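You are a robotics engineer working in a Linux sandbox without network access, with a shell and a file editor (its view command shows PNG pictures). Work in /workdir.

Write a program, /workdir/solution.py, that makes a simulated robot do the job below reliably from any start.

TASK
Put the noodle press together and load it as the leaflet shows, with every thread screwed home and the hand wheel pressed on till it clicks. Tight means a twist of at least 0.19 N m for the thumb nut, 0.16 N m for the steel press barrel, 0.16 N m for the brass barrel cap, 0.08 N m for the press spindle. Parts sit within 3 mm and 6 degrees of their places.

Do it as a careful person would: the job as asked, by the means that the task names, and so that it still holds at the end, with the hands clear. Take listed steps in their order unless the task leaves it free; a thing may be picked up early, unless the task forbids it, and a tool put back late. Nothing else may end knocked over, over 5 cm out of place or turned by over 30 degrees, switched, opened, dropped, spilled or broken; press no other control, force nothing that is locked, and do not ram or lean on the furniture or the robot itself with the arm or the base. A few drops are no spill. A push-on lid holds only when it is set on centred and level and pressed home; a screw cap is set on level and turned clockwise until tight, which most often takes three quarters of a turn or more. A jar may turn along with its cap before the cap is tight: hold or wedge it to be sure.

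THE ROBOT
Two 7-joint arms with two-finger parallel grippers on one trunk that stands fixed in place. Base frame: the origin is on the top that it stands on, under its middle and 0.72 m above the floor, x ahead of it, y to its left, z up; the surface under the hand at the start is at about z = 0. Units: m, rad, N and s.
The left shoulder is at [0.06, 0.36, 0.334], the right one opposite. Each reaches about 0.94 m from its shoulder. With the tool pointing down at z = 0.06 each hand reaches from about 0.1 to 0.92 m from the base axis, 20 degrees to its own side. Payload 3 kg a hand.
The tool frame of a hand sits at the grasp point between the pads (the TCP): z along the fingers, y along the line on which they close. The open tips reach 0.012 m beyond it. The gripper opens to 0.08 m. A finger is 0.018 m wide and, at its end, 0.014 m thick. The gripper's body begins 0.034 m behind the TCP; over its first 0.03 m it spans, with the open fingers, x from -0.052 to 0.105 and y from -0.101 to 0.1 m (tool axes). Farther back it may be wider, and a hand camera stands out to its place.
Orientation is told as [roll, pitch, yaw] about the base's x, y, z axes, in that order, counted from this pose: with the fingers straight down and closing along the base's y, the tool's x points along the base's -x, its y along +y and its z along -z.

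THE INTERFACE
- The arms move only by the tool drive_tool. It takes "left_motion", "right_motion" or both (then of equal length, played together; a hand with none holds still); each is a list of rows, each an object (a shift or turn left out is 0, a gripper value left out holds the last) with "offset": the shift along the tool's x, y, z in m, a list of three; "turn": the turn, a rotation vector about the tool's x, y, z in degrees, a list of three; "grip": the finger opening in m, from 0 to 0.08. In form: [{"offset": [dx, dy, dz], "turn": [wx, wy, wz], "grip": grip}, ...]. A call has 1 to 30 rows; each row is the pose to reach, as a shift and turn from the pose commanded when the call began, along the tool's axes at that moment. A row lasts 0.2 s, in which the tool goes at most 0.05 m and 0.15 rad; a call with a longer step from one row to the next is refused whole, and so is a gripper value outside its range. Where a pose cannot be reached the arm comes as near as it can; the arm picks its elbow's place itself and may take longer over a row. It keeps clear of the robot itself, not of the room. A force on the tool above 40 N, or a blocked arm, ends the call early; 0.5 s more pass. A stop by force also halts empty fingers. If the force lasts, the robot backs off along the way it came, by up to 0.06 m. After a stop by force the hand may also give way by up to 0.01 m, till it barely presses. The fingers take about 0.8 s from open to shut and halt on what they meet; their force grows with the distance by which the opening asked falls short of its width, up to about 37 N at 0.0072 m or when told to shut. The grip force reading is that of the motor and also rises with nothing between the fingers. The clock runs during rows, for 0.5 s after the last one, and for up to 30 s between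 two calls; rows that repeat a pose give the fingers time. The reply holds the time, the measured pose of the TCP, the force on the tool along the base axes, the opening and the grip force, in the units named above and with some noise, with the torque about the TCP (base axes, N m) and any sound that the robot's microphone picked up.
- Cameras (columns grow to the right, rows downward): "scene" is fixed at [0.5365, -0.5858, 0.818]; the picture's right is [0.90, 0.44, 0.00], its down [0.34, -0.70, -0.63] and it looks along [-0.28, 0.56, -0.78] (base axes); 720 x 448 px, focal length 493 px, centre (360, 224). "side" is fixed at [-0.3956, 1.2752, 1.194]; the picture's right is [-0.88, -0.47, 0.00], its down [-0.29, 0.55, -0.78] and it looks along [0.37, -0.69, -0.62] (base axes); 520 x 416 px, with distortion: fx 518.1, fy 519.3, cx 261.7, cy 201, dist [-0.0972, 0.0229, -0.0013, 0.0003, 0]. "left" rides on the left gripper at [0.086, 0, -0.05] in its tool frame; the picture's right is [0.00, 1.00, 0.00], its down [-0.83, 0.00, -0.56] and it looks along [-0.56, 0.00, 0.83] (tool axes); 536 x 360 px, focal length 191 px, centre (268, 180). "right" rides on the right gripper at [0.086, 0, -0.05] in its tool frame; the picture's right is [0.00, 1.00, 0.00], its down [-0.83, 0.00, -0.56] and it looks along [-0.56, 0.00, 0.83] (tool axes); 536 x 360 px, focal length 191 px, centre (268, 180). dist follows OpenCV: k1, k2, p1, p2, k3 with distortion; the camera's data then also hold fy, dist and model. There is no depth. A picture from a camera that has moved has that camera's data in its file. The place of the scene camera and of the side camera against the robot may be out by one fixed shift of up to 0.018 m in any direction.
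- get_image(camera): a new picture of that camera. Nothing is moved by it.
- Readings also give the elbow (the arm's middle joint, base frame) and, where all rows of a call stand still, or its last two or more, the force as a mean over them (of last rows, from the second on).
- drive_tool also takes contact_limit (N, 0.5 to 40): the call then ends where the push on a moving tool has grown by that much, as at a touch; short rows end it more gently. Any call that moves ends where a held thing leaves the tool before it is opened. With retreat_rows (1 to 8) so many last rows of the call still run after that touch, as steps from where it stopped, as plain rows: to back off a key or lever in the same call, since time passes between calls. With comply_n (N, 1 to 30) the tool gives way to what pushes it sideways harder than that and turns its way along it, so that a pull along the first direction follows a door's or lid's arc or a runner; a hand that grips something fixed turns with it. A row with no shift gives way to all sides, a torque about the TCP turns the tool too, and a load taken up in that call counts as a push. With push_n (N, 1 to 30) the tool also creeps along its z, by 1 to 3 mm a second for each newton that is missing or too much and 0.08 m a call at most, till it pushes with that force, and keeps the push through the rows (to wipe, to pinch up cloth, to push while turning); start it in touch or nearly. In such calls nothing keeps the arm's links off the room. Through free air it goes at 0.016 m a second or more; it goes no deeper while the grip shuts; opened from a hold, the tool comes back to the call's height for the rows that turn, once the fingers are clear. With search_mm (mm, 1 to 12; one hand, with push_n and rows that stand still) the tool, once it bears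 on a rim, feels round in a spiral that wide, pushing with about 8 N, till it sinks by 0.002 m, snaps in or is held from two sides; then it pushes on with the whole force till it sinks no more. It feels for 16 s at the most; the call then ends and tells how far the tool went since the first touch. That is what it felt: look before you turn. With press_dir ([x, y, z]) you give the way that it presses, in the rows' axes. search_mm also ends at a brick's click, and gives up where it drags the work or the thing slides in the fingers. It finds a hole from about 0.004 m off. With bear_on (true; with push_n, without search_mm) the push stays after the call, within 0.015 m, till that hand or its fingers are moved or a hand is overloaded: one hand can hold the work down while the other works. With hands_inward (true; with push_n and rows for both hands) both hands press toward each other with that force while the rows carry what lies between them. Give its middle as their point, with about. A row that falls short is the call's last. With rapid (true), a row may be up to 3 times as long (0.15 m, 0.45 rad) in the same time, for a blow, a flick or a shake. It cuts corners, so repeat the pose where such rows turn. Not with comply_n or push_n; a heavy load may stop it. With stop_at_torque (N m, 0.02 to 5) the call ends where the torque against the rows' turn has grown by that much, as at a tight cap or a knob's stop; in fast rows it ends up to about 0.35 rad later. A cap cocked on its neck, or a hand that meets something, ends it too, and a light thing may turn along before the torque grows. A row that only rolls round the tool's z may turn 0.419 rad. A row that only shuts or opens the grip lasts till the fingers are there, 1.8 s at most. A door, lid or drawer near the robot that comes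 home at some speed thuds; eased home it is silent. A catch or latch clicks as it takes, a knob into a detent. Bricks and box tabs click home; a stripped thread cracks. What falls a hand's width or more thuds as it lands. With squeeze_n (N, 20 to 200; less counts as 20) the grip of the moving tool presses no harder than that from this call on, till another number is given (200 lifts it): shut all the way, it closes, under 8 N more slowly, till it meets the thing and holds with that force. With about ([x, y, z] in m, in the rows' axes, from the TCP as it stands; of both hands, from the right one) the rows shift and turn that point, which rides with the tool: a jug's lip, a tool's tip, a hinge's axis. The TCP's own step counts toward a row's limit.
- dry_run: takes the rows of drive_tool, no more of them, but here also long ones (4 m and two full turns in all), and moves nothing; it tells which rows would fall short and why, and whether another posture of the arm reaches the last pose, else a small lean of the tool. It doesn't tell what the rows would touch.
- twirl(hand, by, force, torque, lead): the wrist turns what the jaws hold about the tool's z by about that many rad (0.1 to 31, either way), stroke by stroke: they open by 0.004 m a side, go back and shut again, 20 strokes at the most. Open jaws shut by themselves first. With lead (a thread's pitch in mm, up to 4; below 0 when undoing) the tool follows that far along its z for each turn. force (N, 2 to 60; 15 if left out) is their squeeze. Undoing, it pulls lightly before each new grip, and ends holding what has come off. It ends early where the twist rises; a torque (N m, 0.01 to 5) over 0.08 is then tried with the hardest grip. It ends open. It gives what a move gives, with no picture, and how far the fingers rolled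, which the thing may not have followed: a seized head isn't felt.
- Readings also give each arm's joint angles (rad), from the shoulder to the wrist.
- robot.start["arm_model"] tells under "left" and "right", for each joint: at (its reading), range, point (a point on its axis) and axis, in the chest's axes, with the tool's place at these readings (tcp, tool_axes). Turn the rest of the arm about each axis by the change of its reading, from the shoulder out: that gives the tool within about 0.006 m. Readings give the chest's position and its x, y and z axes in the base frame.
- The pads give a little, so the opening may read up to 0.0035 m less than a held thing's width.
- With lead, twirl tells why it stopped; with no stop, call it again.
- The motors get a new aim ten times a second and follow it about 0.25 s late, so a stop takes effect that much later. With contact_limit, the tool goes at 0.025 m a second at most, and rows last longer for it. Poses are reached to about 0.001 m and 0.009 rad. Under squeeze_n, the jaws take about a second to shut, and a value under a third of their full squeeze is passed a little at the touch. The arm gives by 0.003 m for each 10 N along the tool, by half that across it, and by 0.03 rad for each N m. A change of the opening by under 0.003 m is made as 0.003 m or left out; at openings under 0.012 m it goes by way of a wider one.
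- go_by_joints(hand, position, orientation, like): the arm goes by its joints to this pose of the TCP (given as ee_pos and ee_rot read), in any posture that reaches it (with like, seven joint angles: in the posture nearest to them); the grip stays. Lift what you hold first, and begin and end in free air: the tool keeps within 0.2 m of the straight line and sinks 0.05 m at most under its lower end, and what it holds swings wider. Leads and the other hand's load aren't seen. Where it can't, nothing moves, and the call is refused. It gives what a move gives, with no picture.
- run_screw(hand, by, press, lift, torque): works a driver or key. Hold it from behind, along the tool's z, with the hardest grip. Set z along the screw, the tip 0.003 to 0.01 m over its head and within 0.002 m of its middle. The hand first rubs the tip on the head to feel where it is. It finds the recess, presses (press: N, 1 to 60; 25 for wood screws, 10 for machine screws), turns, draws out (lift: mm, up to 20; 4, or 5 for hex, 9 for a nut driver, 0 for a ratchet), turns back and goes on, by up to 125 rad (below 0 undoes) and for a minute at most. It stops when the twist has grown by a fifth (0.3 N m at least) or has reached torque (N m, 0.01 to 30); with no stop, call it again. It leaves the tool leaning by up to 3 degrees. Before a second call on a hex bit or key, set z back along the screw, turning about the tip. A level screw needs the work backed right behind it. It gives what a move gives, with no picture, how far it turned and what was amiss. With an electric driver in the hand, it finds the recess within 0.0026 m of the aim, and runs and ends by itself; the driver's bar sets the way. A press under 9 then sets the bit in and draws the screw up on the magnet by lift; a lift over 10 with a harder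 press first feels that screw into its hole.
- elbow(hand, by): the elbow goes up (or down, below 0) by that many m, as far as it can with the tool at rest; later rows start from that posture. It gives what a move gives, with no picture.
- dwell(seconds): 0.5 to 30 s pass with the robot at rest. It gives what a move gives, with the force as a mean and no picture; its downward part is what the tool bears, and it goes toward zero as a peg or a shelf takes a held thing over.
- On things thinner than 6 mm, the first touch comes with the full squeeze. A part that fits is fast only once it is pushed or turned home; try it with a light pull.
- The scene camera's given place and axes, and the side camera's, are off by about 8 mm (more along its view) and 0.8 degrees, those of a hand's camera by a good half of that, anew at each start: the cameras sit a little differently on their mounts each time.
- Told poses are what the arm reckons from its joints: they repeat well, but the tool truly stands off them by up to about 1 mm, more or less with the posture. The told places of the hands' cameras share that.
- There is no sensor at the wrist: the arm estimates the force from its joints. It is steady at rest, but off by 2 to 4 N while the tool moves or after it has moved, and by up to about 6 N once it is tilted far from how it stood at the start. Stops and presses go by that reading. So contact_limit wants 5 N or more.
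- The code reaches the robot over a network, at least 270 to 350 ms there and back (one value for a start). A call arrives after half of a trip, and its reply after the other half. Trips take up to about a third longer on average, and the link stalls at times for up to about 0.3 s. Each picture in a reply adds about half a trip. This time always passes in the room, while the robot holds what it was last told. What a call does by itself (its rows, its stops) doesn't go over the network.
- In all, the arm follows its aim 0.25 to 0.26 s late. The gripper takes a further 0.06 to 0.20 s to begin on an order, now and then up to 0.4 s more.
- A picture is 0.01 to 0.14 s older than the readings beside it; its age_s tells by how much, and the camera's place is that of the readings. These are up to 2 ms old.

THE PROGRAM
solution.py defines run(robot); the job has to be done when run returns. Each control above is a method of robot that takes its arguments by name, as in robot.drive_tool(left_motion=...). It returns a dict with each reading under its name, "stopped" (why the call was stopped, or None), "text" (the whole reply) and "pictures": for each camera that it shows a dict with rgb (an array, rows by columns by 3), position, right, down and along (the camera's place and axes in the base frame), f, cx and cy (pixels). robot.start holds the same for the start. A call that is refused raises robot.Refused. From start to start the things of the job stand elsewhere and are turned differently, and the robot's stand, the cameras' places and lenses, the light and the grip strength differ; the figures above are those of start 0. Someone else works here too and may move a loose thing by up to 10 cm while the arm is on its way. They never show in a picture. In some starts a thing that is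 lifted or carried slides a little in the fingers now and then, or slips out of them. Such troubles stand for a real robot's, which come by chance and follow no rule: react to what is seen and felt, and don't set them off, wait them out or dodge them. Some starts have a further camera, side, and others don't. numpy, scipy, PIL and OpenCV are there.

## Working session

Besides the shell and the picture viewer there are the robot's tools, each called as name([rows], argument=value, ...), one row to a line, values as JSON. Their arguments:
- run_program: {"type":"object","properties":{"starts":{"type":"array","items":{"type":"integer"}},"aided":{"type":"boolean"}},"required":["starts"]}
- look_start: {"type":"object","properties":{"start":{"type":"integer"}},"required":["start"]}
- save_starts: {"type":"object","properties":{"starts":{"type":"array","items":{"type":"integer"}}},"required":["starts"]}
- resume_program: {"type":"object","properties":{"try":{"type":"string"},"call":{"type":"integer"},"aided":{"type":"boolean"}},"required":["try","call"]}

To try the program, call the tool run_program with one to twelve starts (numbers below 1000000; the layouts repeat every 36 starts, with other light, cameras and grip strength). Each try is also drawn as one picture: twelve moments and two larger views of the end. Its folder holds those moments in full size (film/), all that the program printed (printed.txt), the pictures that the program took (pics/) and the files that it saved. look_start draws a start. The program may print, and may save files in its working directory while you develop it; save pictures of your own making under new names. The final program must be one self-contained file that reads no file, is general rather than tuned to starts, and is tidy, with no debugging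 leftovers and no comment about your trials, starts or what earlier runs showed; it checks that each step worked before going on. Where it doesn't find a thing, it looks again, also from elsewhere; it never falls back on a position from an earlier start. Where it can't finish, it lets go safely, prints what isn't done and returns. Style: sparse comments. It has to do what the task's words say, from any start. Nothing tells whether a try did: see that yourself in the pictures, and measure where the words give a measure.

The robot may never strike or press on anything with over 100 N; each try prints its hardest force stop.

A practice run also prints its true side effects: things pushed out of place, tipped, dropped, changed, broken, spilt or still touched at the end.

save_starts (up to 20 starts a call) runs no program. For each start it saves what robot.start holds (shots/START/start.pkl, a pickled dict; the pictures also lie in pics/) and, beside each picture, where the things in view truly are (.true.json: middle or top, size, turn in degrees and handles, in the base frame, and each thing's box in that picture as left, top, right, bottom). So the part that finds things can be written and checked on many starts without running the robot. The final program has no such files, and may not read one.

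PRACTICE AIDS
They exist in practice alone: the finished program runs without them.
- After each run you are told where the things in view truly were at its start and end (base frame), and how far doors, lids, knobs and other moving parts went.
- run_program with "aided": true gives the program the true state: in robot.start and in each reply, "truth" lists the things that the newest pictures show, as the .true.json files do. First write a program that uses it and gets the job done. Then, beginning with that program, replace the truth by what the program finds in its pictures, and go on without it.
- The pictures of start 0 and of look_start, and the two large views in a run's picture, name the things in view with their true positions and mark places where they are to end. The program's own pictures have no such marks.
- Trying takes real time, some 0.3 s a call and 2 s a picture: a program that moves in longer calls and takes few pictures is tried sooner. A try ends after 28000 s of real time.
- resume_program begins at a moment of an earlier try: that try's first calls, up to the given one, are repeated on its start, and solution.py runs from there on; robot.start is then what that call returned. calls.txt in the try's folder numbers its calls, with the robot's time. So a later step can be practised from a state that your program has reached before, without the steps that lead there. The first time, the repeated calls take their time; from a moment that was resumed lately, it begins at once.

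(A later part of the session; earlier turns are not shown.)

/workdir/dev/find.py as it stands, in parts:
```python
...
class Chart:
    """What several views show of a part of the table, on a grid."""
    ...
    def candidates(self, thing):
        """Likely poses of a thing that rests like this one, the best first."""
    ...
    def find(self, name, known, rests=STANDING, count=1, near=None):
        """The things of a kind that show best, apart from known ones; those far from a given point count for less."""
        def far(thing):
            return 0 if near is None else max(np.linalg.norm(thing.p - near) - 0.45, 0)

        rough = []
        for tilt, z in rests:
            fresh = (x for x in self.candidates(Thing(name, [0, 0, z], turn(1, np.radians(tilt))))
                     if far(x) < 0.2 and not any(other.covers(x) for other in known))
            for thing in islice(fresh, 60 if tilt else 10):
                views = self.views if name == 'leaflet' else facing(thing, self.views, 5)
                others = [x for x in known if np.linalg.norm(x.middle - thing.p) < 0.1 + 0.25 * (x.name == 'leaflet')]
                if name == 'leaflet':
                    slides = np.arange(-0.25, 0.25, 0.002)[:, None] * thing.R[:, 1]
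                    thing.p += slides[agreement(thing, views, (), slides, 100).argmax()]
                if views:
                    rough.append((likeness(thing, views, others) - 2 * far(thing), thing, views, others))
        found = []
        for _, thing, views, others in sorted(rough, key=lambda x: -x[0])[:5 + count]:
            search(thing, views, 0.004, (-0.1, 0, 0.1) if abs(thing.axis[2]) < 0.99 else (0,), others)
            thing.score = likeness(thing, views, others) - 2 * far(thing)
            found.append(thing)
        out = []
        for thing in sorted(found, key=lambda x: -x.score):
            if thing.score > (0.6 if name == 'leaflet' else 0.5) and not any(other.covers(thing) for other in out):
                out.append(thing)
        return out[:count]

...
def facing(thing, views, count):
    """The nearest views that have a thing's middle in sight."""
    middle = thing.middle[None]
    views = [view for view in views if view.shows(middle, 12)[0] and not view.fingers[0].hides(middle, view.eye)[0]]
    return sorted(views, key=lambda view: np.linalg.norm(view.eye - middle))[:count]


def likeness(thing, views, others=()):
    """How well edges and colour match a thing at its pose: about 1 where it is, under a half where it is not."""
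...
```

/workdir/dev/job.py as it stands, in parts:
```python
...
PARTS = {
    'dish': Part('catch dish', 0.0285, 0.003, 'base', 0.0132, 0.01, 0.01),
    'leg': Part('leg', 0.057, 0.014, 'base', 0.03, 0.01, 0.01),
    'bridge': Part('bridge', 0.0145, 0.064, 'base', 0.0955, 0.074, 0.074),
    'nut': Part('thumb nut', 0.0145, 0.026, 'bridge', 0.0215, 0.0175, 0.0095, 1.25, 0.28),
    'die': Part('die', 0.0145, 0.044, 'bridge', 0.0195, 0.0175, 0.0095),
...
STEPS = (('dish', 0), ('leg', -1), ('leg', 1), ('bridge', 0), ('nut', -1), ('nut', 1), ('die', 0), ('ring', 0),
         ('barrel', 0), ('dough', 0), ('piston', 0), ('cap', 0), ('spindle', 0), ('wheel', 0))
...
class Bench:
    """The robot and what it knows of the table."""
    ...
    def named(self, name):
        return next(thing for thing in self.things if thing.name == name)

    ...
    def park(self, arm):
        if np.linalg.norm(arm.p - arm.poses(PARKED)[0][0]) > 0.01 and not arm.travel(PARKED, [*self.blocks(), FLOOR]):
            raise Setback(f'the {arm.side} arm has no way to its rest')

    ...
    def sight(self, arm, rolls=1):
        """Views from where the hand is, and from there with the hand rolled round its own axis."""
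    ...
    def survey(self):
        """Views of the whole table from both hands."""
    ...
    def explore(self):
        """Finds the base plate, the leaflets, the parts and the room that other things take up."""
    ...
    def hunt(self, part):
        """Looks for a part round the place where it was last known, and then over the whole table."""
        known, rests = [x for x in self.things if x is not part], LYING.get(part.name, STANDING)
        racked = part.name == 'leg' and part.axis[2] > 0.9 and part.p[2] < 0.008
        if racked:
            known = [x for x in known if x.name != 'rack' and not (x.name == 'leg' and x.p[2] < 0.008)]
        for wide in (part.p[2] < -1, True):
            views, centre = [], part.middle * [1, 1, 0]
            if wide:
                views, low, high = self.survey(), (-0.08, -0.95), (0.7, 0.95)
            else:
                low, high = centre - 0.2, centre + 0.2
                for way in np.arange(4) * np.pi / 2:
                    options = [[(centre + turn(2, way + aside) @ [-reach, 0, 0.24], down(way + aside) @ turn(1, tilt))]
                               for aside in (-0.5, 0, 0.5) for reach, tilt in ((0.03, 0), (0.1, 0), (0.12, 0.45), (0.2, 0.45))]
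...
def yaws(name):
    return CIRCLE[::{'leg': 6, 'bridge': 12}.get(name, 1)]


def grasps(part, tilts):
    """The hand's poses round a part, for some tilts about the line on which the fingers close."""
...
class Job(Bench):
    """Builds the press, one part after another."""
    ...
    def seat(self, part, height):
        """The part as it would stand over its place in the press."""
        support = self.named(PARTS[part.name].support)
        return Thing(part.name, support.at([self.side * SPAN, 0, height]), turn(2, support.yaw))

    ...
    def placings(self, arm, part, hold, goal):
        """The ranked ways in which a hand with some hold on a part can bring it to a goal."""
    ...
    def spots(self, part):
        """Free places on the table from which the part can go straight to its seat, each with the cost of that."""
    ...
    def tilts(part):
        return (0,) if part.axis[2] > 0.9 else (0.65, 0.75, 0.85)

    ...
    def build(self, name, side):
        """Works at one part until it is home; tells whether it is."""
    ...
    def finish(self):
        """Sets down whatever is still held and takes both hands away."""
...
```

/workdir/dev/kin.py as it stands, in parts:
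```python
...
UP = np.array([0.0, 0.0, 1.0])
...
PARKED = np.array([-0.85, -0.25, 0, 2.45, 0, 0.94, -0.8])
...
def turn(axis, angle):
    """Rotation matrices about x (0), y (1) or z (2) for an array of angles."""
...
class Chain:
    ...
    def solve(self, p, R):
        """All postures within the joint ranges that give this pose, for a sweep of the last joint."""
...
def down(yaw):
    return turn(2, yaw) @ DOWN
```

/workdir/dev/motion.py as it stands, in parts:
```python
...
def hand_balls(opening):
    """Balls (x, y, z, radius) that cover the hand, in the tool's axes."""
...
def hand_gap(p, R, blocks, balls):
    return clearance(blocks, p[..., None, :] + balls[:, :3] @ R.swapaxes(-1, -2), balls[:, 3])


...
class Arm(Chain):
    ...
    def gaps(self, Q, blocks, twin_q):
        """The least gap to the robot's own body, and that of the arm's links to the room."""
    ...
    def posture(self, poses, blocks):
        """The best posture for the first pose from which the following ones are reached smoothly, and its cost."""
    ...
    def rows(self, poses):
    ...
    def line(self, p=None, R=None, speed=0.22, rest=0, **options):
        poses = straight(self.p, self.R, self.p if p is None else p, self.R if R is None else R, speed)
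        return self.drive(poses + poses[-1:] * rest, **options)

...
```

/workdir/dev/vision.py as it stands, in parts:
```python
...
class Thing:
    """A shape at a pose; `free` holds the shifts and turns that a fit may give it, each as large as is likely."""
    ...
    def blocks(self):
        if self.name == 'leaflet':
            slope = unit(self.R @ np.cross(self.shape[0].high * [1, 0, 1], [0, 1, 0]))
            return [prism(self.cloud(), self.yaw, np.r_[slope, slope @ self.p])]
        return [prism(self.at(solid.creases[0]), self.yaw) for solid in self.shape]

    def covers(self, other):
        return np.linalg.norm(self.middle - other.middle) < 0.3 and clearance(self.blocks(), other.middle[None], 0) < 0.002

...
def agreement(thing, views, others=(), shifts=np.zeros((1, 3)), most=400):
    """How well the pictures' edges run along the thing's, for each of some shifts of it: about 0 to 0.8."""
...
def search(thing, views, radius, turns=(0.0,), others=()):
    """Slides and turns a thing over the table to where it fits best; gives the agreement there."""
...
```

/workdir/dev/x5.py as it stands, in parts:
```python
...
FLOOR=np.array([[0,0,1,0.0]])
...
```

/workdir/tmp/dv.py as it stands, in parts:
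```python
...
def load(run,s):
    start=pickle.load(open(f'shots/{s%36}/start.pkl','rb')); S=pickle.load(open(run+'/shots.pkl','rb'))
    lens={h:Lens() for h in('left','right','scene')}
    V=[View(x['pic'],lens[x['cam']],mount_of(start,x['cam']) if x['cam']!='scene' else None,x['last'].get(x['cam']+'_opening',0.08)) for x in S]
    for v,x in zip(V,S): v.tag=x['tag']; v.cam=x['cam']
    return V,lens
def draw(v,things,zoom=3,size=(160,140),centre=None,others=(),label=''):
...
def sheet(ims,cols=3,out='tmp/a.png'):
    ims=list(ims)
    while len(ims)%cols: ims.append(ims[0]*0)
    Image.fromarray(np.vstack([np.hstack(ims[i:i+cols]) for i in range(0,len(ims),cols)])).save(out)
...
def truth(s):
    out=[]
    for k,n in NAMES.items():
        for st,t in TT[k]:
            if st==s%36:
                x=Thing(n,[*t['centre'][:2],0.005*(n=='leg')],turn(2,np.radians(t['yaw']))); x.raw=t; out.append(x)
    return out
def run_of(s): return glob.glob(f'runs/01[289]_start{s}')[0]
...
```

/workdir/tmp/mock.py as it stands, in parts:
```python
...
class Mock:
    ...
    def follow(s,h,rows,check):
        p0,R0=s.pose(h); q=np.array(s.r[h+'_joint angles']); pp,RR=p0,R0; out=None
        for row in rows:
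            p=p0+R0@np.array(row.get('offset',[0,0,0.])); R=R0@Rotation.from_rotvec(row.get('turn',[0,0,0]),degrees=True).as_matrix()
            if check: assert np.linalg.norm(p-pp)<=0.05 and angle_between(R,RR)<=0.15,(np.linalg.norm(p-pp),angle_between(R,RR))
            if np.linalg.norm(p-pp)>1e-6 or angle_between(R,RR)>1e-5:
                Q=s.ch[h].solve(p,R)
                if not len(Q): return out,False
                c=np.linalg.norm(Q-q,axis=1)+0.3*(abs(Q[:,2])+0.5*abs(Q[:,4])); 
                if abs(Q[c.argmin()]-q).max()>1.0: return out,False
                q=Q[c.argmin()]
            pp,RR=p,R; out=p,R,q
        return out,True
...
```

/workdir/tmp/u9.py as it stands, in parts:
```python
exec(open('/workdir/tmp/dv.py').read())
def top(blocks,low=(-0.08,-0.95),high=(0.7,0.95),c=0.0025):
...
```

```bash
cd /workdir; cat > tmp/u10.py <<'EOF'
# offline test of Bench.explore on saved surveys
import sys,time,pickle,os,glob
os.chdir('/workdir')
exec(open('tmp/dv.py').read()); exec(open('dev/job.py').read())
class R: pass
for s in eval(sys.argv[1]):
    r=R(); r.start=pickle.load(open(f'shots/{s%36}/start.pkl','rb')); job=Job(r)
    V,lens=survey(run_of(s))
    for a in job.arms: a.lens=lens[a.side]; a.line=lambda *x,**k: True
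    job.park=lambda a: None; job.survey=lambda: V; calibrate_=calibrate; calibrate=lambda *a: None
    t0=time.process_time(); job.explore(); calibrate=calibrate_
    T=truth(s); line=[]
    for n in sorted({x.name for x in T}):
        tt=[x for x in T if x.name==n]; ff=[x for x in job.things if x.name==n]
        errs=[min([np.linalg.norm((x.p-f.middle)[:2]) for f in ff],default=9) for x in tt]
        if max(errs)>0.0025 or n in('leg','spindle'): line.append('%s %s sc %s'%(n,np.round(np.array(errs)*1000,1),[round(float(f.score),2) for f in ff]))
    print(s,'%.0fs'%(time.process_time()-t0),len(job.room),'leaf',sum(x.name=='leaflet' for x in job.things),' | '.join(line),flush=True)
    pickle.dump(([(k.name,k.p,k.R) for k in job.things],job.room),open(f'tmp/world{s}.pkl','wb'))
EOF
export OMP_NUM_THREADS=1 OPENBLAS_NUM_THREADS=1
(timeout 550 python3 tmp/u10.py "range(36,54)" > tmp/o1.txt 2>&1 &) ; timeout 550 python3 tmp/u10.py "range(54,72)" > tmp/o2.txt 2>&1; sleep 15; cat tmp/o1.txt tmp/o2.txt
```

```text
36 21s 76 leaf 3 leg [0.6 0.5] sc [0.24, 0.24] | spindle [0.6] sc [0.95]
37 22s 71 leaf 3 leg [1.  0.9] sc [0.23, 0.23] | spindle [1.5] sc [0.96]
38 20s 86 leaf 2 leg [0.5 0.5] sc [0.25, 0.18] | spindle [0.3] sc [0.99]
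39 20s 81 leaf 3 leg [2.1 2.3] sc [0.24, 0.21] | spindle [2.1] sc [1.11]
40 19s 67 leaf 3 leg [1.2 1.3] sc [0.22, 0.18] | spindle [1.5] sc [1.13]
41 19s 79 leaf 2 leg [0.1 0.3] sc [0.24, 0.23] | spindle [0.5] sc [1.14]
42 21s 90 leaf 3 leg [0.3 0.4] sc [0.17, 0.15] | spindle [0.2] sc [0.98]
43 19s 62 leaf 3 leg [1.6 1.4] sc [0.27, 0.25] | spindle [1.2] sc [1.04]
44 19s 74 leaf 3 leg [1.2 1.2] sc [0.27, 0.25] | spindle [1.9] sc [0.89]
45 19s 81 leaf 3 leg [2.1 2.8] sc [0.26, 0.24] | spindle [1.6] sc [1.2]
46 20s 71 leaf 3 leg [1.9 2.2] sc [0.25, 0.25] | spindle [1.6] sc [0.99]
47 20s 76 leaf 4 leg [1.7 1.4] sc [0.24, 0.23] | spindle [441.9] sc [0.59]
48 20s 81 leaf 2 leg [1.5 1.2] sc [0.19, 0.19] | spindle [0.3] sc [1.14]
49 19s 72 leaf 3 leg [2.1 2.3] sc [0.26, 0.23] | spindle [3.] sc [1.0]
50 20s 84 leaf 3 leg [1.9 1.6] sc [0.26, 0.25] | spindle [2.1] sc [0.81]
51 20s 91 leaf 2 leg [0.8 0.8] sc [0.26, 0.26] | spindle [1.3] sc [1.14]
52 20s 79 leaf 2 leg [1.3 1.5] sc [0.26, 0.24] | spindle [1.4] sc [0.88]
53 20s 76 leaf 3 leg [2.4 2. ] sc [0.26, 0.24] | spindle [1.9] sc [1.15]
54 21s 75 leaf 3 leg [0.6 1.3] sc [0.23, 0.21] | spindle [1.] sc [1.03]
55 21s 86 leaf 3 leg [1.5 1. ] sc [0.26, 0.24] | spindle [0.5] sc [1.14]
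56 20s 80 leaf 3 leg [1.6 1.1] sc [0.27, 0.25] | spindle [0.9] sc [1.21]
57 20s 77 leaf 3 leg [0.5 0.4] sc [0.22, 0.2] | spindle [0.4] sc [1.15]
58 19s 76 leaf 3 leg [1.7 1.1] sc [0.25, 0.23] | spindle [1.2] sc [1.14]
59 19s 69 leaf 3 leg [1.4 1.3] sc [0.31, 0.27] | spindle [1.4] sc [1.0]
60 20s 93 leaf 4 leg [1.1 1. ] sc [0.29, 0.24] | spindle [0.5] sc [1.15]
61 20s 77 leaf 2 leg [0.5 0.4] sc [0.29, 0.26] | spindle [1.] sc [1.07]
62 19s 84 leaf 4 leg [1.2 0.9] sc [0.23, 0.22] | spindle [1.] sc [1.31]
63 20s 93 leaf 3 leg [0.6 0.5] sc [0.28, 0.26] | spindle [0.5] sc [0.9]
64 20s 65 leaf 3 leg [1.  0.9] sc [0.25, 0.23] | spindle [1.8] sc [0.9]
65 21s 80 leaf 2 leg [2.  1.1] sc [0.18, 0.16] | spindle [1.7] sc [0.97]
66 20s 75 leaf 3 leg [0.8 0.4] sc [0.27, 0.23] | spindle [0.7] sc [1.15]
67 19s 76 leaf 2 leg [2.8 1.9] sc [0.25, 0.2] | nut [2.8 3.4] sc [1.02, 0.78] | spindle [1.4] sc [1.22]
68 19s 88 leaf 2 leg [0.3 0.5] sc [0.23, 0.21] | spindle [1.8] sc [0.87]
69 20s 75 leaf 3 leg [0.2 0.6] sc [0.26, 0.25] | spindle [0.9] sc [1.01]
70 20s 81 leaf 3 leg [1.8 1.1] sc [0.23, 0.22] | spindle [1.4] sc [1.1]
71 20s 65 leaf 3 leg [1.9 1.3] sc [0.27, 0.26] | spindle [1.6] sc [1.11]
```

```bash
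cd /workdir; cat > tmp/u11.py <<'EOF'
exec(open('/workdir/tmp/dv.py').read())
s=47
V,lens=survey(run_of(s)); W,room=pickle.load(open(f'tmp/world{s}.pkl','rb')); things=[Thing(*x) for x in W]
for t in things: print(t.name,t.p.round(3),round(np.degrees(t.yaw)))
sp=[x for x in truth(s) if x.name=='spindle'][0]; print(sp.raw)
known=[t for t in things if t.name not in('spindle','leg')]
C=Chart(V,sp.p-0.1,sp.p+0.1)
F=C.find('spindle',[],[(80,.0056),(97,.018)],3)
for f in F: print(f.p,f.axis,f.score,[k.name for k in known if k.covers(f)], likeness(f,facing(f,V,5),known))
sheet([draw(v,[F[0]]+[k for k in known if k.name=='leaflet']) for v in facing(F[0],V,6)])
EOF
OMP_NUM_THREADS=1 python3 tmp/u11.py
```

```text
base [0.32 0.05 0.  ] 90
leaflet [0.48 0.72 0.  ] 0
leaflet [ 0.34 -0.9   0.  ] 0
leaflet [0.5 0.  0. ] 0
leaflet [-0.05  0.54  0.  ] 1
rack [0.4  0.24 0.  ] 111
bridge [0.43 0.03 0.  ] 102
dish [0.22 0.3  0.  ] 0
ring [0.18 0.03 0.  ] 0
cap [0.22 0.1  0.  ] 0
die [ 0.1  -0.11  0.  ] 0
nut [0.25 0.2  0.  ] 0
nut [0.16 0.2  0.  ] 0
wheel [ 0.28 -0.12  0.  ] 0
piston [ 0.18 -0.08  0.  ] 0
dough [ 0.34 -0.28  0.  ] 0
barrel [ 0.47 -0.31  0.  ] 0
spindle [ 0.51 -0.16  0.02] 90
leg [0.38 0.29 0.01] 111
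leg [0.4  0.24 0.01] 111
{'name': 'press spindle', 'centre': [0.529, 0.255, 0.011], 'size': [0.025, 0.025, 0.059], 'yaw': -44.0, 'tilt': 80, 'foot_top_z': [-0.007, 0.029], 'box': [180, 72, 204, 104]}
[0.54 0.23 0.01] [-0.59  0.79  0.17] 0.5014711118495339 [] 0.4796857028265797
```

View /workdir/tmp/a.png

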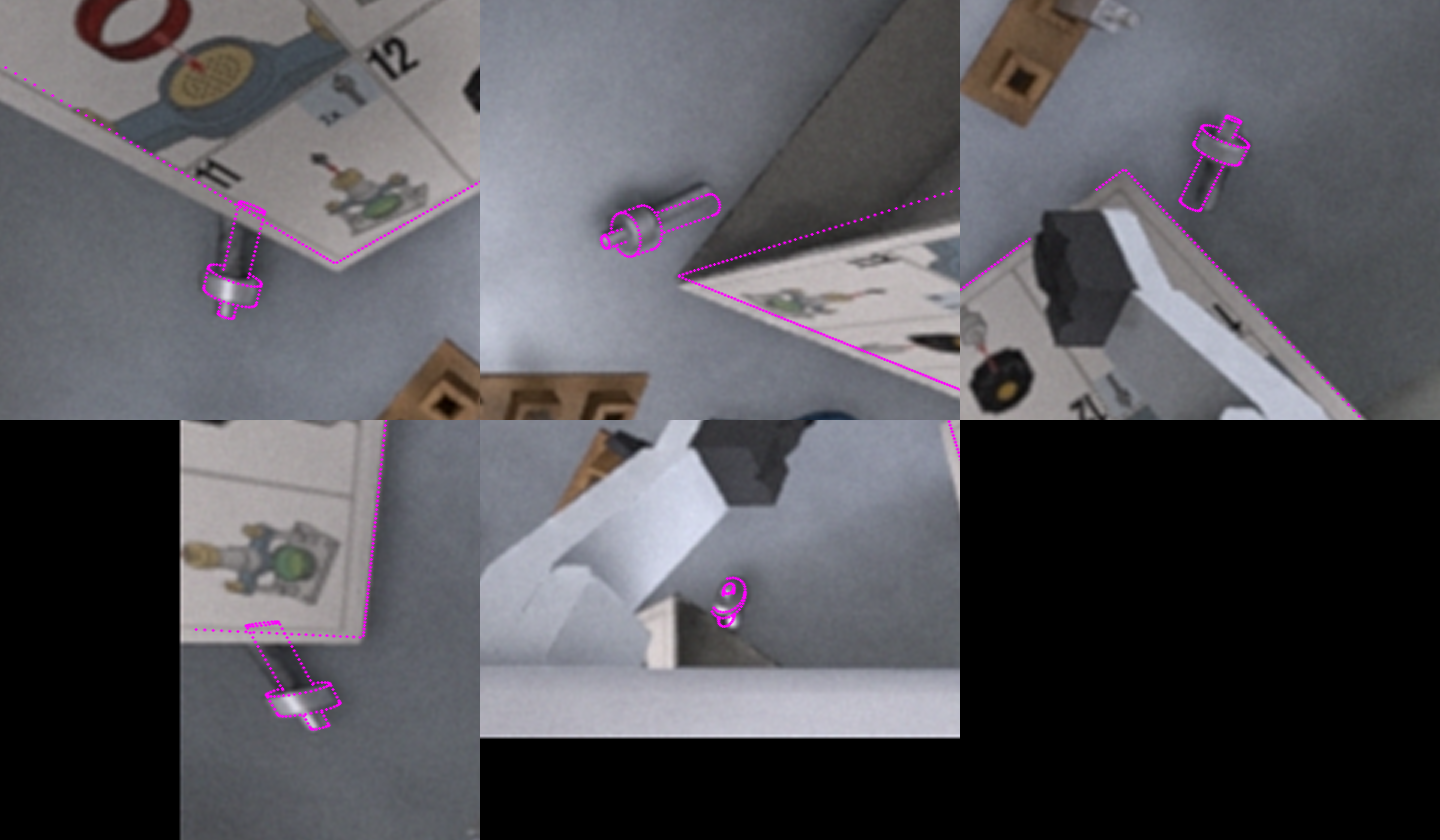

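```bash
cd /workdir; python3 - <<'EOF'
import re
s=open('dev/find.py').read()
s=s.replace("""            search(thing, views, 0.004, (-0.1, 0, 0.1) if abs(thing.axis[2]) < 0.99 else (0,), others)
""","""            lying = abs(thing.axis[2]) < 0.99
            search(thing, views, 0.004 + 0.005 * lying, np.arange(-4, 5) * 0.06 if lying else (0,), others)
""")
open('dev/find.py','w').write(s)
s=open('dev/job.py').read()
s=s.replace("for wide in (part.p[2] < -1, True):","for wide in (True,) if part.p[2] < -1 else (False, True):")
open('dev/job.py','w').write(s)
EOF
cat > tmp/q5.py <<'EOF'
# planner feasibility on known worlds, no vision
import os,sys,time,pickle; os.chdir('/workdir')
for f in ('kin','motion','vision','shapes','find','job'): exec(open(f'dev/{f}.py').read())
exec(open('tmp/mock.py').read())
class M(Mock):
    width=0; calls=0
    def drive_tool(s,left_motion=None,right_motion=None,**k):
        r=super().drive_tool(left_motion,right_motion,**k); h='left' if left_motion else 'right'; rows=left_motion or right_motion
        s.calls+=1
        if 'grip' in rows[-1]: r[h+'_opening']=max(rows[-1]['grip'],s.width-0.001)
        if 'push_n' in k: r['text']='heard: snap'
        return r
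    def twirl(s,**k):
        s.r['t']+=40; return dict(s.r,stopped='torque asked for')
adjust=lambda *a,**k: None
class J(Job):
    def look(s,arm): s.pics+=1; return None
    def refit(s,*a,**k): return 1.0
    def feel(s,arm,views): return 1.0
    def inspect(s,arm,part):
        spec,seated=PARTS[part.name],part.p[2]>0.0075 and part.axis[2]>0.9
        arm.line(arm.p-0.03*arm.R[:,2],speed=0.08); arm.line(arm.p+0.025*UP,grip=0.08 if part.name!='dish' else 0.03); s.sight(arm)
        if seated: part.p=s.seat(part,spec.home).p; part.R=turn(2,part.yaw)
        else: s.notes.append('relay '+part.name)
    def take(s,part):
        s.robot.width=PARTS[part.name].width; super().take(part); s.notes.append(s.active.side[0]); 
    def takings(s,*a):
        r=super().takings(*a); s.lastcost=r[0]; return r
import builtins
for s in eval(sys.argv[1]):
    r=M(pickle.load(open(f'shots/{s%36}/start.pkl','rb'))); job=J(r); job.notes=[]; job.pics=0
    print=lambda *a,**k: job.notes.append('['+' '.join(map(str,a))+']')
    t0=time.process_time()
    for arm in job.arms: arm.line(np.r_[min(arm.p[0],0.58) if arm.p[2]>0.29 else arm.p[0],arm.p[1],max(arm.p[2],0.37)])
    for arm in sorted(job.arms,key=lambda arm:-arm.outward*arm.p[1]): job.park(arm)
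    W,job.room=pickle.load(open(f'tmp/world{s}.pkl','rb')); job.things=[Thing(*x) for x in W]; job.active=job.arms[1]
    ok=True
    for step in STEPS:
        if not job.build(*step): ok=False; job.notes.append('FAILED '+step[0]); break
    job.finish()
    builtins.print(s,s%36,'OK' if ok else 'BAD','cpu %.0f sim %.0f calls %d pics %d'%(time.process_time()-t0,r.r['t'],r.calls,job.pics),' '.join(job.notes),flush=True)
EOF
export OMP_NUM_THREADS=1 OPENBLAS_NUM_THREADS=1
python3 tmp/u10.py "[47]"; timeout 500 python3 tmp/q5.py "[36,41]"
```

```text
47 21s 76 leaf 4 leg [1.7 1.4] sc [0.24, 0.23] | spindle [440.7] sc [0.58]Traceback (most recent call last):
  File "/workdir/tmp/q5.py", line 39, in <module>
    if not job.build(*step): ok=False; job.notes.append('FAILED '+step[0]); break
           ~~~~~~~~~^^^^^^^
  File "<string>", line 495, in build
  File "/workdir/tmp/q5.py", line 26, in take
    s.robot.width=PARTS[part.name].width; super().take(part); s.notes.append(s.active.side[0]);
                                          ~~~~~~~~~~~~^^^^^^
  File "<string>", line 322, in take
  File "<string>", line 167, in tune
  File "<string>", line 103, in sight
  File "<string>", line 201, in roll
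  File "<string>", line 176, in play
  File "<string>", line 43, in call
  File "/workdir/tmp/q5.py", line 8, in drive_tool
    r=super().drive_tool(left_motion,right_motion,**k); h='left' if left_motion else 'right'; rows=left_motion or right_motion
  File "<string>", line 26, in drive_tool
  File "<string>", line 12, in follow
AssertionError: (np.float64(0.0), np.float64(0.32000000000000045))
```

```bash
cd /workdir; sed -i 's/angle_between(R,RR)<=0.15,/angle_between(R,RR)<=(0.419 if np.linalg.norm(p-pp)<1e-9 and R[:,2]@RR[:,2]>0.99999 else 0.15),/' tmp/mock.py
cat > tmp/u11.py <<'EOF'
exec(open('/workdir/tmp/dv.py').read())
s=47
V,lens=survey(run_of(s)); W,room=pickle.load(open(f'tmp/world{s}.pkl','rb')); things=[Thing(*x) for x in W]
sp=[x for x in truth(s) if x.name=='spindle'][0]
known=[t for t in things if t.name not in('spindle','leg')]
C=Chart(V,(-0.08,-0.95),(0.7,0.95)); near=known[0].p
fresh=(x for x in C.candidates(Thing('spindle',[0,0,.0056],turn(1,np.radians(80)))) if np.linalg.norm(x.p-near)<0.65 and not any(o.covers(x) for o in known))
for i,t in enumerate(islice(fresh,100)):
    views=facing(t,V,5); others=[x for x in known if np.linalg.norm(x.middle - t.p) < 0.1 + 0.25 * (x.name == 'leaflet')]
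    l=likeness(t,views,others) if views else 0
    d=np.linalg.norm((t.middle-sp.p)[:2])
    if d<0.03 or l>0.3:
        search(t, views, 0.009, np.arange(-4, 5) * 0.06, others)
        print(i,t.middle.round(3),round(np.degrees(t.yaw)),'%.2f -> %.2f'%(l,likeness(t,views,others)),'%.3f'%d, agreement(t,views,others), [round(agreement(t,[v],others)[0],2) for v in views])
EOF
export OMP_NUM_THREADS=1 OPENBLAS_NUM_THREADS=1
python3 tmp/u11.py &  timeout 500 python3 tmp/q5.py "[36,41]"; wait
```

```text
1 [0.07 0.01 0.01] -177 0.39 -> 0.44 0.519 [0.12] [np.float64(0.18), np.float64(0.17), np.float64(0.11), np.float64(0.06), np.float64(0.1)]
4 [0.23 0.65 0.01] -174 0.31 -> 0.46 0.488 [0.15] [np.float64(0.14), np.float64(0.2), np.float64(0.17), np.float64(0.07), np.float64(0.17)]
8 [0.04 0.02 0.01] 140 0.31 -> 0.36 0.532 [0.1] [np.float64(0.1), np.float64(0.06), np.float64(0.12), np.float64(0.09), np.float64(0.1)]
22 [0.54 0.23 0.01] -49 0.35 -> 0.41 0.023 [0.11] [np.float64(0.26), np.float64(0.04), np.float64(0.05), np.float64(0.21), np.float64(0.12)]
23 [0.53 0.25 0.01] 134 0.33 -> 0.70 0.009 [0.19] [np.float64(0.14), np.float64(0.15), np.float64(0.24), np.float64(0.24), np.float64(0.2)]
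30 [0.48 0.54 0.01] 88 0.37 -> 0.31 0.290 [0.1] [np.float64(0.12), np.float64(0.11), np.float64(0.08), np.float64(0.12), np.float64(0.07)]
31 [0.53 0.26 0.01] 137 0.30 -> 0.69 0.011 [0.19] [np.float64(0.15), np.float64(0.19), np.float64(0.19), np.float64(0.25), np.float64(0.17)]
36 [0.07 0.01 0.01] -41 0.31 -> 0.44 0.526 [0.13] [np.float64(0.13), np.float64(0.16), np.float64(0.1), np.float64(0.09), np.float64(0.14)]
60 [0.52 0.23 0.01] 47 0.18 -> 0.30 0.029 [0.08] [np.float64(0.15), np.float64(0.03), np.float64(0.0), np.float64(0.02), np.float64(0.17)]
82 [0.22 0.48 0.01] 80 0.30 -> 0.35 0.377 [0.09] [np.float64(0.04), np.float64(0.08), np.float64(0.12), np.float64(0.09), np.float64(0.2)]
94 [ 0.65 -0.21  0.01] 155 0.40 -> 0.46 0.482 [0.16] [np.float64(0.16)]
36 0 BAD cpu 46 sim 1090 calls 472 pics 109 r l r r r r r relay die r l l l relay dough l r l [spindle: no hand can take it where it lies] [spindle: no hand can take it where it lies] [spindle: no hand can take it where it lies] [spindle: no hand can take it where it lies] [spindle: no hand can take it where it lies] [spindle: no hand can take it where it lies] [spindle: no hand can take it where it lies] [spindle: no hand can take it where it lies] FAILED spindle
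41 5 BAD cpu 5 sim 96 calls 54 pics 12 l [leg: no hand can take it where it lies] [leg: no hand can take it where it lies] [leg: no hand can take it where it lies] [leg: no hand can take it where it lies] [leg: no hand can take it where it lies] [leg: no hand can take it where it lies] [leg: no hand can take it where it lies] [leg: no hand can take it where it lies] FAILED leg
```

```bash
cd /workdir; sed -i 's/key=lambda x: -x\[0\])\[:5 + count\]:/key=lambda x: -x[0])[:5 + count if rests == STANDING else 18]:/' dev/find.py
cat > tmp/q6.py <<'EOF'
src=open('/workdir/tmp/q5.py').read().split('import builtins')[0]; exec(src)
s=int(sys.argv[1]); name=sys.argv[2]
r=M(pickle.load(open(f'shots/{s%36}/start.pkl','rb'))); job=J(r); job.notes=[]; job.pics=0
W,job.room=pickle.load(open(f'tmp/world{s}.pkl','rb')); job.things=[Thing(*x) for x in W]; job.active=job.arms[1]
np.set_printoptions(precision=3,suppress=True,linewidth=170)
for st in STEPS:
    if st[0]==name: job.side=st[1]; break
    job.side=st[1]; part=[x for x in job.things if x.name==st[0] and x not in job.done][0]; h=job.seat(part,PARTS[st[0]].home); part.p,part.R=h.p,h.R; job.done.append(part)
for part in [x for x in job.things if x.name==name]:
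  print(part.p,part.axis,np.degrees(part.yaw), 'base',job.named('base').p)
  goal=job.seat(part,PARTS[name].stop); B=job.blocks(part)
  for arm in job.arms:
    for p,R in grasps(part,job.tilts(part)):
        balls=hand_balls(min(PARTS[name].width+0.018,0.08))
        g=hand_gap(p[None],R[None],B,balls)[0]; f=4*hand_gap(p[None],R[None],[FLOOR],balls[balls[:,2]<-0.03])[0]-0.01
        q,c=arm.posture([(p+0.05*UP,R),(p,R)],B)
        hold=R.T@(part.p-p),R.T@part.R
        pl=job.placings(arm,part,hold,goal)
        print(arm.side,p,R[:,2],'gap %.4f floor %.4f cost %.1f'%(g,f,c),'place',[round(x[0],1) for x in pl[:3]])
EOF
export OMP_NUM_THREADS=1 OPENBLAS_NUM_THREADS=1
python3 tmp/q6.py 36 spindle; python3 tmp/q6.py 41 leg
```

```text
[0.249 0.329 0.006] [-0.961  0.216  0.174] 167.32854998338644 base [0.315 0.05  0.   ]
left [0.208 0.338 0.02 ] [ 0.59  -0.133 -0.796] gap 0.0092 floor 0.0841 cost inf place [np.float64(0.2), np.float64(0.3), np.float64(0.3)]
left [0.208 0.338 0.02 ] [-0.59   0.133 -0.796] gap 0.0102 floor 0.0841 cost 4.9 place []
left [0.208 0.338 0.02 ] [ 0.665 -0.15  -0.732] gap 0.0056 floor 0.0603 cost inf place [np.float64(0.3), np.float64(0.3), np.float64(0.5)]
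left [0.208 0.338 0.02 ] [-0.665  0.15  -0.732] gap 0.0056 floor 0.0603 cost 1.9 place []
left [0.208 0.338 0.02 ] [ 0.733 -0.165 -0.66 ] gap 0.0002 floor 0.0351 cost inf place [np.float64(0.4), np.float64(0.5), np.float64(0.6)]
left [0.208 0.338 0.02 ] [-0.733  0.165 -0.66 ] gap 0.0002 floor 0.0351 cost 0.5 place []
right [0.208 0.338 0.02 ] [ 0.59  -0.133 -0.796] gap 0.0092 floor 0.0841 cost inf place [np.float64(0.1), np.float64(0.1), np.float64(0.3)]
right [0.208 0.338 0.02 ] [-0.59   0.133 -0.796] gap 0.0102 floor 0.0841 cost inf place []
right [0.208 0.338 0.02 ] [ 0.665 -0.15  -0.732] gap 0.0056 floor 0.0603 cost inf place [np.float64(0.1), np.float64(0.1), np.float64(0.3)]
right [0.208 0.338 0.02 ] [-0.665  0.15  -0.732] gap 0.0056 floor 0.0603 cost inf place []
right [0.208 0.338 0.02 ] [ 0.733 -0.165 -0.66 ] gap 0.0002 floor 0.0351 cost inf place [np.float64(0.1), np.float64(0.2), np.float64(0.3)]
right [0.208 0.338 0.02 ] [-0.733  0.165 -0.66 ] gap 0.0002 floor 0.0351 cost 2.7 place []
[ 0.353 -0.182  0.005] [0. 0. 1.] 112.56277892331653 base [ 0.315 -0.4    0.   ]
left [ 0.353 -0.182  0.062] [ 0.  0. -1.] gap 0.0100 floor 0.2300 cost 0.2 place []
left [ 0.353 -0.182  0.062] [ 0.  0. -1.] gap 0.0040 floor 0.2300 cost 0.1 place []
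left [ 0.353 -0.182  0.062] [ 0.  0. -1.] gap 0.0055 floor 0.2300 cost 0.1 place []
left [ 0.353 -0.182  0.062] [ 0.  0. -1.] gap 0.0040 floor 0.2300 cost 0.1 place []
right [ 0.353 -0.182  0.062] [ 0.  0. -1.] gap 0.0100 floor 0.2300 cost 0.5 place []
right [ 0.353 -0.182  0.062] [ 0.  0. -1.] gap 0.0040 floor 0.2300 cost 0.4 place []
right [ 0.353 -0.182  0.062] [ 0.  0. -1.] gap 0.0055 floor 0.2300 cost 0.6 place []
right [ 0.353 -0.182  0.062] [ 0.  0. -1.] gap 0.0040 floor 0.2300 cost 0.4 place []
[ 0.372 -0.228  0.005] [0. 0. 1.] 112.56277892331653 base [ 0.315 -0.4    0.   ]
left [ 0.372 -0.228  0.062] [ 0.  0. -1.] gap 0.0055 floor 0.2300 cost 0.2 place []
left [ 0.372 -0.228  0.062] [ 0.  0. -1.] gap 0.0040 floor 0.2300 cost 0.1 place []
left [ 0.372 -0.228  0.062] [ 0.  0. -1.] gap 0.0100 floor 0.2300 cost 0.1 place []
left [ 0.372 -0.228  0.062] [ 0.  0. -1.] gap 0.0040 floor 0.2300 cost 0.1 place []
right [ 0.372 -0.228  0.062] [ 0.  0. -1.] gap 0.0055 floor 0.2300 cost 0.6 place []
right [ 0.372 -0.228  0.062] [ 0.  0. -1.] gap 0.0040 floor 0.2300 cost 0.5 place []
right [ 0.372 -0.228  0.062] [ 0.  0. -1.] gap 0.0100 floor 0.2300 cost 0.6 place []
right [ 0.372 -0.228  0.062] [ 0.  0. -1.] gap 0.0040 floor 0.2300 cost 0.5 place []
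```

```bash
cd /workdir; cat > tmp/q7.py <<'EOF'
src=open('/workdir/tmp/q6.py').read().split('for part in [x')[0]; exec(src)
part=[x for x in job.things if x.name==name][0]
if name=='spindle':
    for c,g in job.spots(part):
        w=job.takings(part,g,(0,0.3,-0.3,0.5,0.7,0.85)); print(round(c,1),g.p,g.axis,w[0])
else:
  for side in (-1,1):
    job.side=side; goal=job.seat(part,PARTS[name].stop); B=job.blocks(part)
    for arm in job.arms:
      for yaw in yaws(name):
        R=down(yaw+goal.yaw); p=goal.p+0.057*UP
        balls=hand_balls(0.026)
        g=hand_gap(p[None],R[None],B,balls)[0]
        Q=arm.solve(p,R); Q2=arm.solve(p+0.05*UP,R)
        print(arm.side,p,'gap %.4f'%g,len(Q),len(Q2),arm.posture([(p,R)],B),arm.posture([(p+0.05*UP,R)],B)[1],arm.posture([(p,R)],[])[1])
EOF
export OMP_NUM_THREADS=1 OPENBLAS_NUM_THREADS=1
python3 tmp/q7.py 36 spindle; python3 tmp/q7.py 41 leg
```

```text
2.4 [0.18  0.039 0.006] [-0.    -0.985  0.174] inf
2.7 [ 0.329 -0.11   0.006] [-0.985  0.     0.174] inf
1.7 [ 0.3   -0.081  0.006] [-0.    -0.985  0.174] inf
1.7 [ 0.279 -0.089  0.006] [ 0.696 -0.696  0.174] inf
5.0 [0.201 0.07  0.006] [-0.696  0.696  0.174] inf
4.0 [ 0.221 -0.11   0.006] [-0.696  0.696  0.174] 6.164776647084693
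5.0 [ 0.229 -0.09   0.006] [-0.985  0.     0.174] inf
2.4 [ 0.179 -0.069  0.006] [ 0.696 -0.696  0.174] inf
1.5 [ 0.351 -0.11   0.006] [0.985 0.    0.174] inf
4.1 [ 0.359 -0.13   0.006] [0.696 0.696 0.174] 6.387983695364438
2.0 [ 0.401 -0.089  0.006] [-0.696 -0.696  0.174] inf
2.0 [ 0.38  -0.081  0.006] [-0.    -0.985  0.174] inf
1.6 [ 0.359 -0.089  0.006] [ 0.696 -0.696  0.174] inf
5.2 [0.271 0.21  0.006] [0.985 0.    0.174] inf
1.4 [0.279 0.19  0.006] [0.696 0.696 0.174] inf
7.6 [0.3   0.181 0.006] [0.    0.985 0.174] inf
5.0 [0.329 0.21  0.006] [-0.985  0.     0.174] inf
left [ 0.315 -0.468  0.067] gap 0.0230 0 0 (None, inf) inf inf
left [ 0.315 -0.468  0.067] gap 0.0230 0 0 (None, inf) inf inf
left [ 0.315 -0.468  0.067] gap 0.0230 0 0 (None, inf) inf inf
left [ 0.315 -0.468  0.067] gap 0.0230 0 0 (None, inf) inf inf
right [ 0.315 -0.468  0.067] gap 0.0230 36 22 (None, inf) 3.7522569554077054 inf
right [ 0.315 -0.468  0.067] gap 0.0230 32 22 (None, inf) inf inf
right [ 0.315 -0.468  0.067] gap 0.0230 34 22 (None, inf) inf inf
right [ 0.315 -0.468  0.067] gap 0.0230 40 20 (None, inf) inf inf
left [ 0.315 -0.332  0.067] gap 0.0230 21 21 (array([ 1.007,  0.953,  0.285,  1.335, -0.298,  0.896, -3.348]), np.float64(0.7838617083367622)) 0.8163531939999271 0.7838617083367622
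left [ 0.315 -0.332  0.067] gap 0.0230 34 34 (array([ 1.178,  0.928,  0.052,  1.342, -0.054,  0.873, -1.898]), np.float64(0.135667199718852)) 0.22804794198612366 0.135667199718852
left [ 0.315 -0.332  0.067] gap 0.0230 34 37 (array([ 1.208,  0.927,  0.012,  1.342, -0.013,  0.873, -0.348]), np.float64(0.13066913444247505)) 0.21848976696162237 0.13066913444247505
left [ 0.315 -0.332  0.067] gap 0.0230 34 35 (array([ 1.167,  0.928,  0.068,  1.342, -0.071,  0.874,  1.252]), np.float64(0.14409435367376236)) 0.234974658664955 0.14409435367376236
right [ 0.315 -0.332  0.067] gap 0.0230 16 0 (None, inf) inf inf
right [ 0.315 -0.332  0.067] gap 0.0230 8 0 (None, inf) inf inf
right [ 0.315 -0.332  0.067] gap 0.0230 8 0 (None, inf) inf inf
right [ 0.315 -0.332  0.067] gap 0.0230 16 0 (None, inf) inf inf
```

```bash
cd /workdir; cat > tmp/q8.py <<'EOF'
src=open('/workdir/tmp/q6.py').read().split('for part in [x')[0]; exec(src)
arm=job.arms[1]; print(arm.low,arm.high)
for p in ([0.315,-0.468,0.067],[0.315,-0.468,0.10],[0.315,-0.4,0.04],[0.315,-0.4,0.10],[0.315,-0.4,0.2]):
  p=np.array(p); print(p)
  out=[]
  for yaw in CIRCLE:
    Q=arm.solve(p,down(yaw))
    if len(Q):
        own,room=arm.gaps(Q,[],PARKED); m=np.minimum(Q-arm.low,arm.high-Q)
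        out+=[np.r_[q,o,mm.min(),mm.argmin()] for q,o,mm in zip(Q,own,m)]
  out=np.array(out); out=out[np.argsort(abs(out[:,2])+0.6*abs(out[:,4]))]
  print(len(out)); print(out[:3]); print(out[out[:,7]>0.005][:3])
for s in range(36,72):
    W,_=pickle.load(open(f'tmp/world{s}.pkl','rb')); b=Thing(*W[0]); 
    if b.p[1]<-0.15: print(s%36,b.p,np.degrees(b.yaw))
EOF
export OMP_NUM_THREADS=1 OPENBLAS_NUM_THREADS=1
python3 tmp/q8.py 41 leg
```

```text
[-2.862 -1.728 -2.862  0.105 -2.862 -0.576 -3.648] [2.862 1.728 2.862 3.037 2.862 3.124 2.077]
[ 0.315 -0.468  0.067]
818
[[-2.032  0.083  1.401  3.037 -0.732  0.122 -1.998  0.001  0.     3.   ]
 [ 1.231  0.083 -1.401  3.037  0.732  0.122 -0.898  0.03   0.     3.   ]
 [-2.031  0.084  1.399  3.036 -0.736  0.123 -0.948  0.001  0.001  3.   ]]
[[ 1.231  0.083 -1.401  3.037  0.732  0.122 -0.898  0.03   0.     3.   ]
 [ 1.23   0.084 -1.399  3.036  0.736  0.123 -1.948  0.03   0.001  3.   ]
 [ 1.23   0.084 -1.397  3.036  0.74   0.123 -2.998  0.03   0.001  3.   ]]
[ 0.315 -0.468  0.1  ]
522
[[ 0.462 -0.342 -1.166  3.037 -0.93   0.395 -2.148  0.011  0.     3.   ]
 [-1.263 -0.342  1.167  3.037  0.93   0.395 -0.748  0.036  0.     3.   ]
 [ 0.465 -0.344 -1.171  3.036 -0.934  0.397 -1.098  0.011  0.001  3.   ]]
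[[ 0.462 -0.342 -1.166  3.037 -0.93   0.395 -2.148  0.011  0.     3.   ]
 [-1.263 -0.342  1.167  3.037  0.93   0.395 -0.748  0.036  0.     3.   ]
 [ 0.465 -0.344 -1.171  3.036 -0.934  0.397 -1.098  0.011  0.001  3.   ]]
[ 0.315 -0.4    0.04 ]
476
[[ 0.177  0.173 -0.001  2.969  1.271  0.    -0.048  0.101  0.068  3.   ]
 [-0.483  0.173 -0.004  2.969 -1.269 -0.001 -2.098  0.039  0.068  3.   ]
 [ 0.169  0.173  0.007  2.969  1.267 -0.001  1.002  0.091  0.068  3.   ]]
[[ 0.177  0.173 -0.001  2.969  1.271  0.    -0.048  0.101  0.068  3.   ]
 [-0.483  0.173 -0.004  2.969 -1.269 -0.001 -2.098  0.039  0.068  3.   ]
 [ 0.169  0.173  0.007  2.969  1.267 -0.001  1.002  0.091  0.068  3.   ]]
[ 0.315 -0.4    0.1  ]
64
[[-1.15  -0.804  1.484  3.037  1.385  0.818  0.302  0.029  0.     3.   ]
 [ 0.84  -0.808 -1.485  3.037 -1.387  0.823 -1.398 -0.02   0.     3.   ]
 [-1.152 -0.818  1.489  3.036  1.392  0.831 -0.748  0.029  0.001  3.   ]]
[[-1.15  -0.804  1.484  3.037  1.385  0.818  0.302  0.029  0.     3.   ]
 [-1.152 -0.818  1.489  3.036  1.392  0.831 -0.748  0.029  0.001  3.   ]
 [-1.154 -0.832  1.495  3.035  1.4    0.845 -1.798  0.029  0.001  3.   ]]
[ 0.315 -0.4    0.2  ]
354
[[-0.958 -1.182  1.047  3.037  1.013  1.237 -1.648 -0.032  0.     3.   ]
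 [ 0.649 -1.184 -1.048  3.036 -1.014  1.238  0.552  0.013  0.     3.   ]
 [-0.962 -1.187  1.051  3.036  1.017  1.241 -2.698 -0.032  0.001  3.   ]]
[[ 0.649 -1.184 -1.048  3.036 -1.014  1.238  0.552  0.013  0.     3.   ]
 [ 0.652 -1.189 -1.052  3.036 -1.018  1.243  1.602  0.013  0.001  3.   ]
 [ 0.653 -1.19  -1.053  3.036 -1.019  1.244 -2.848  0.013  0.001  3.   ]]
2 [ 0.316 -0.2    0.   ] 90.01729841385526
5 [ 0.315 -0.4    0.   ] 89.97362044225201
16 [ 0.316 -0.299  0.   ] 90.04611619019393
31 [ 0.314 -0.299  0.   ] 90.17390867135714
```

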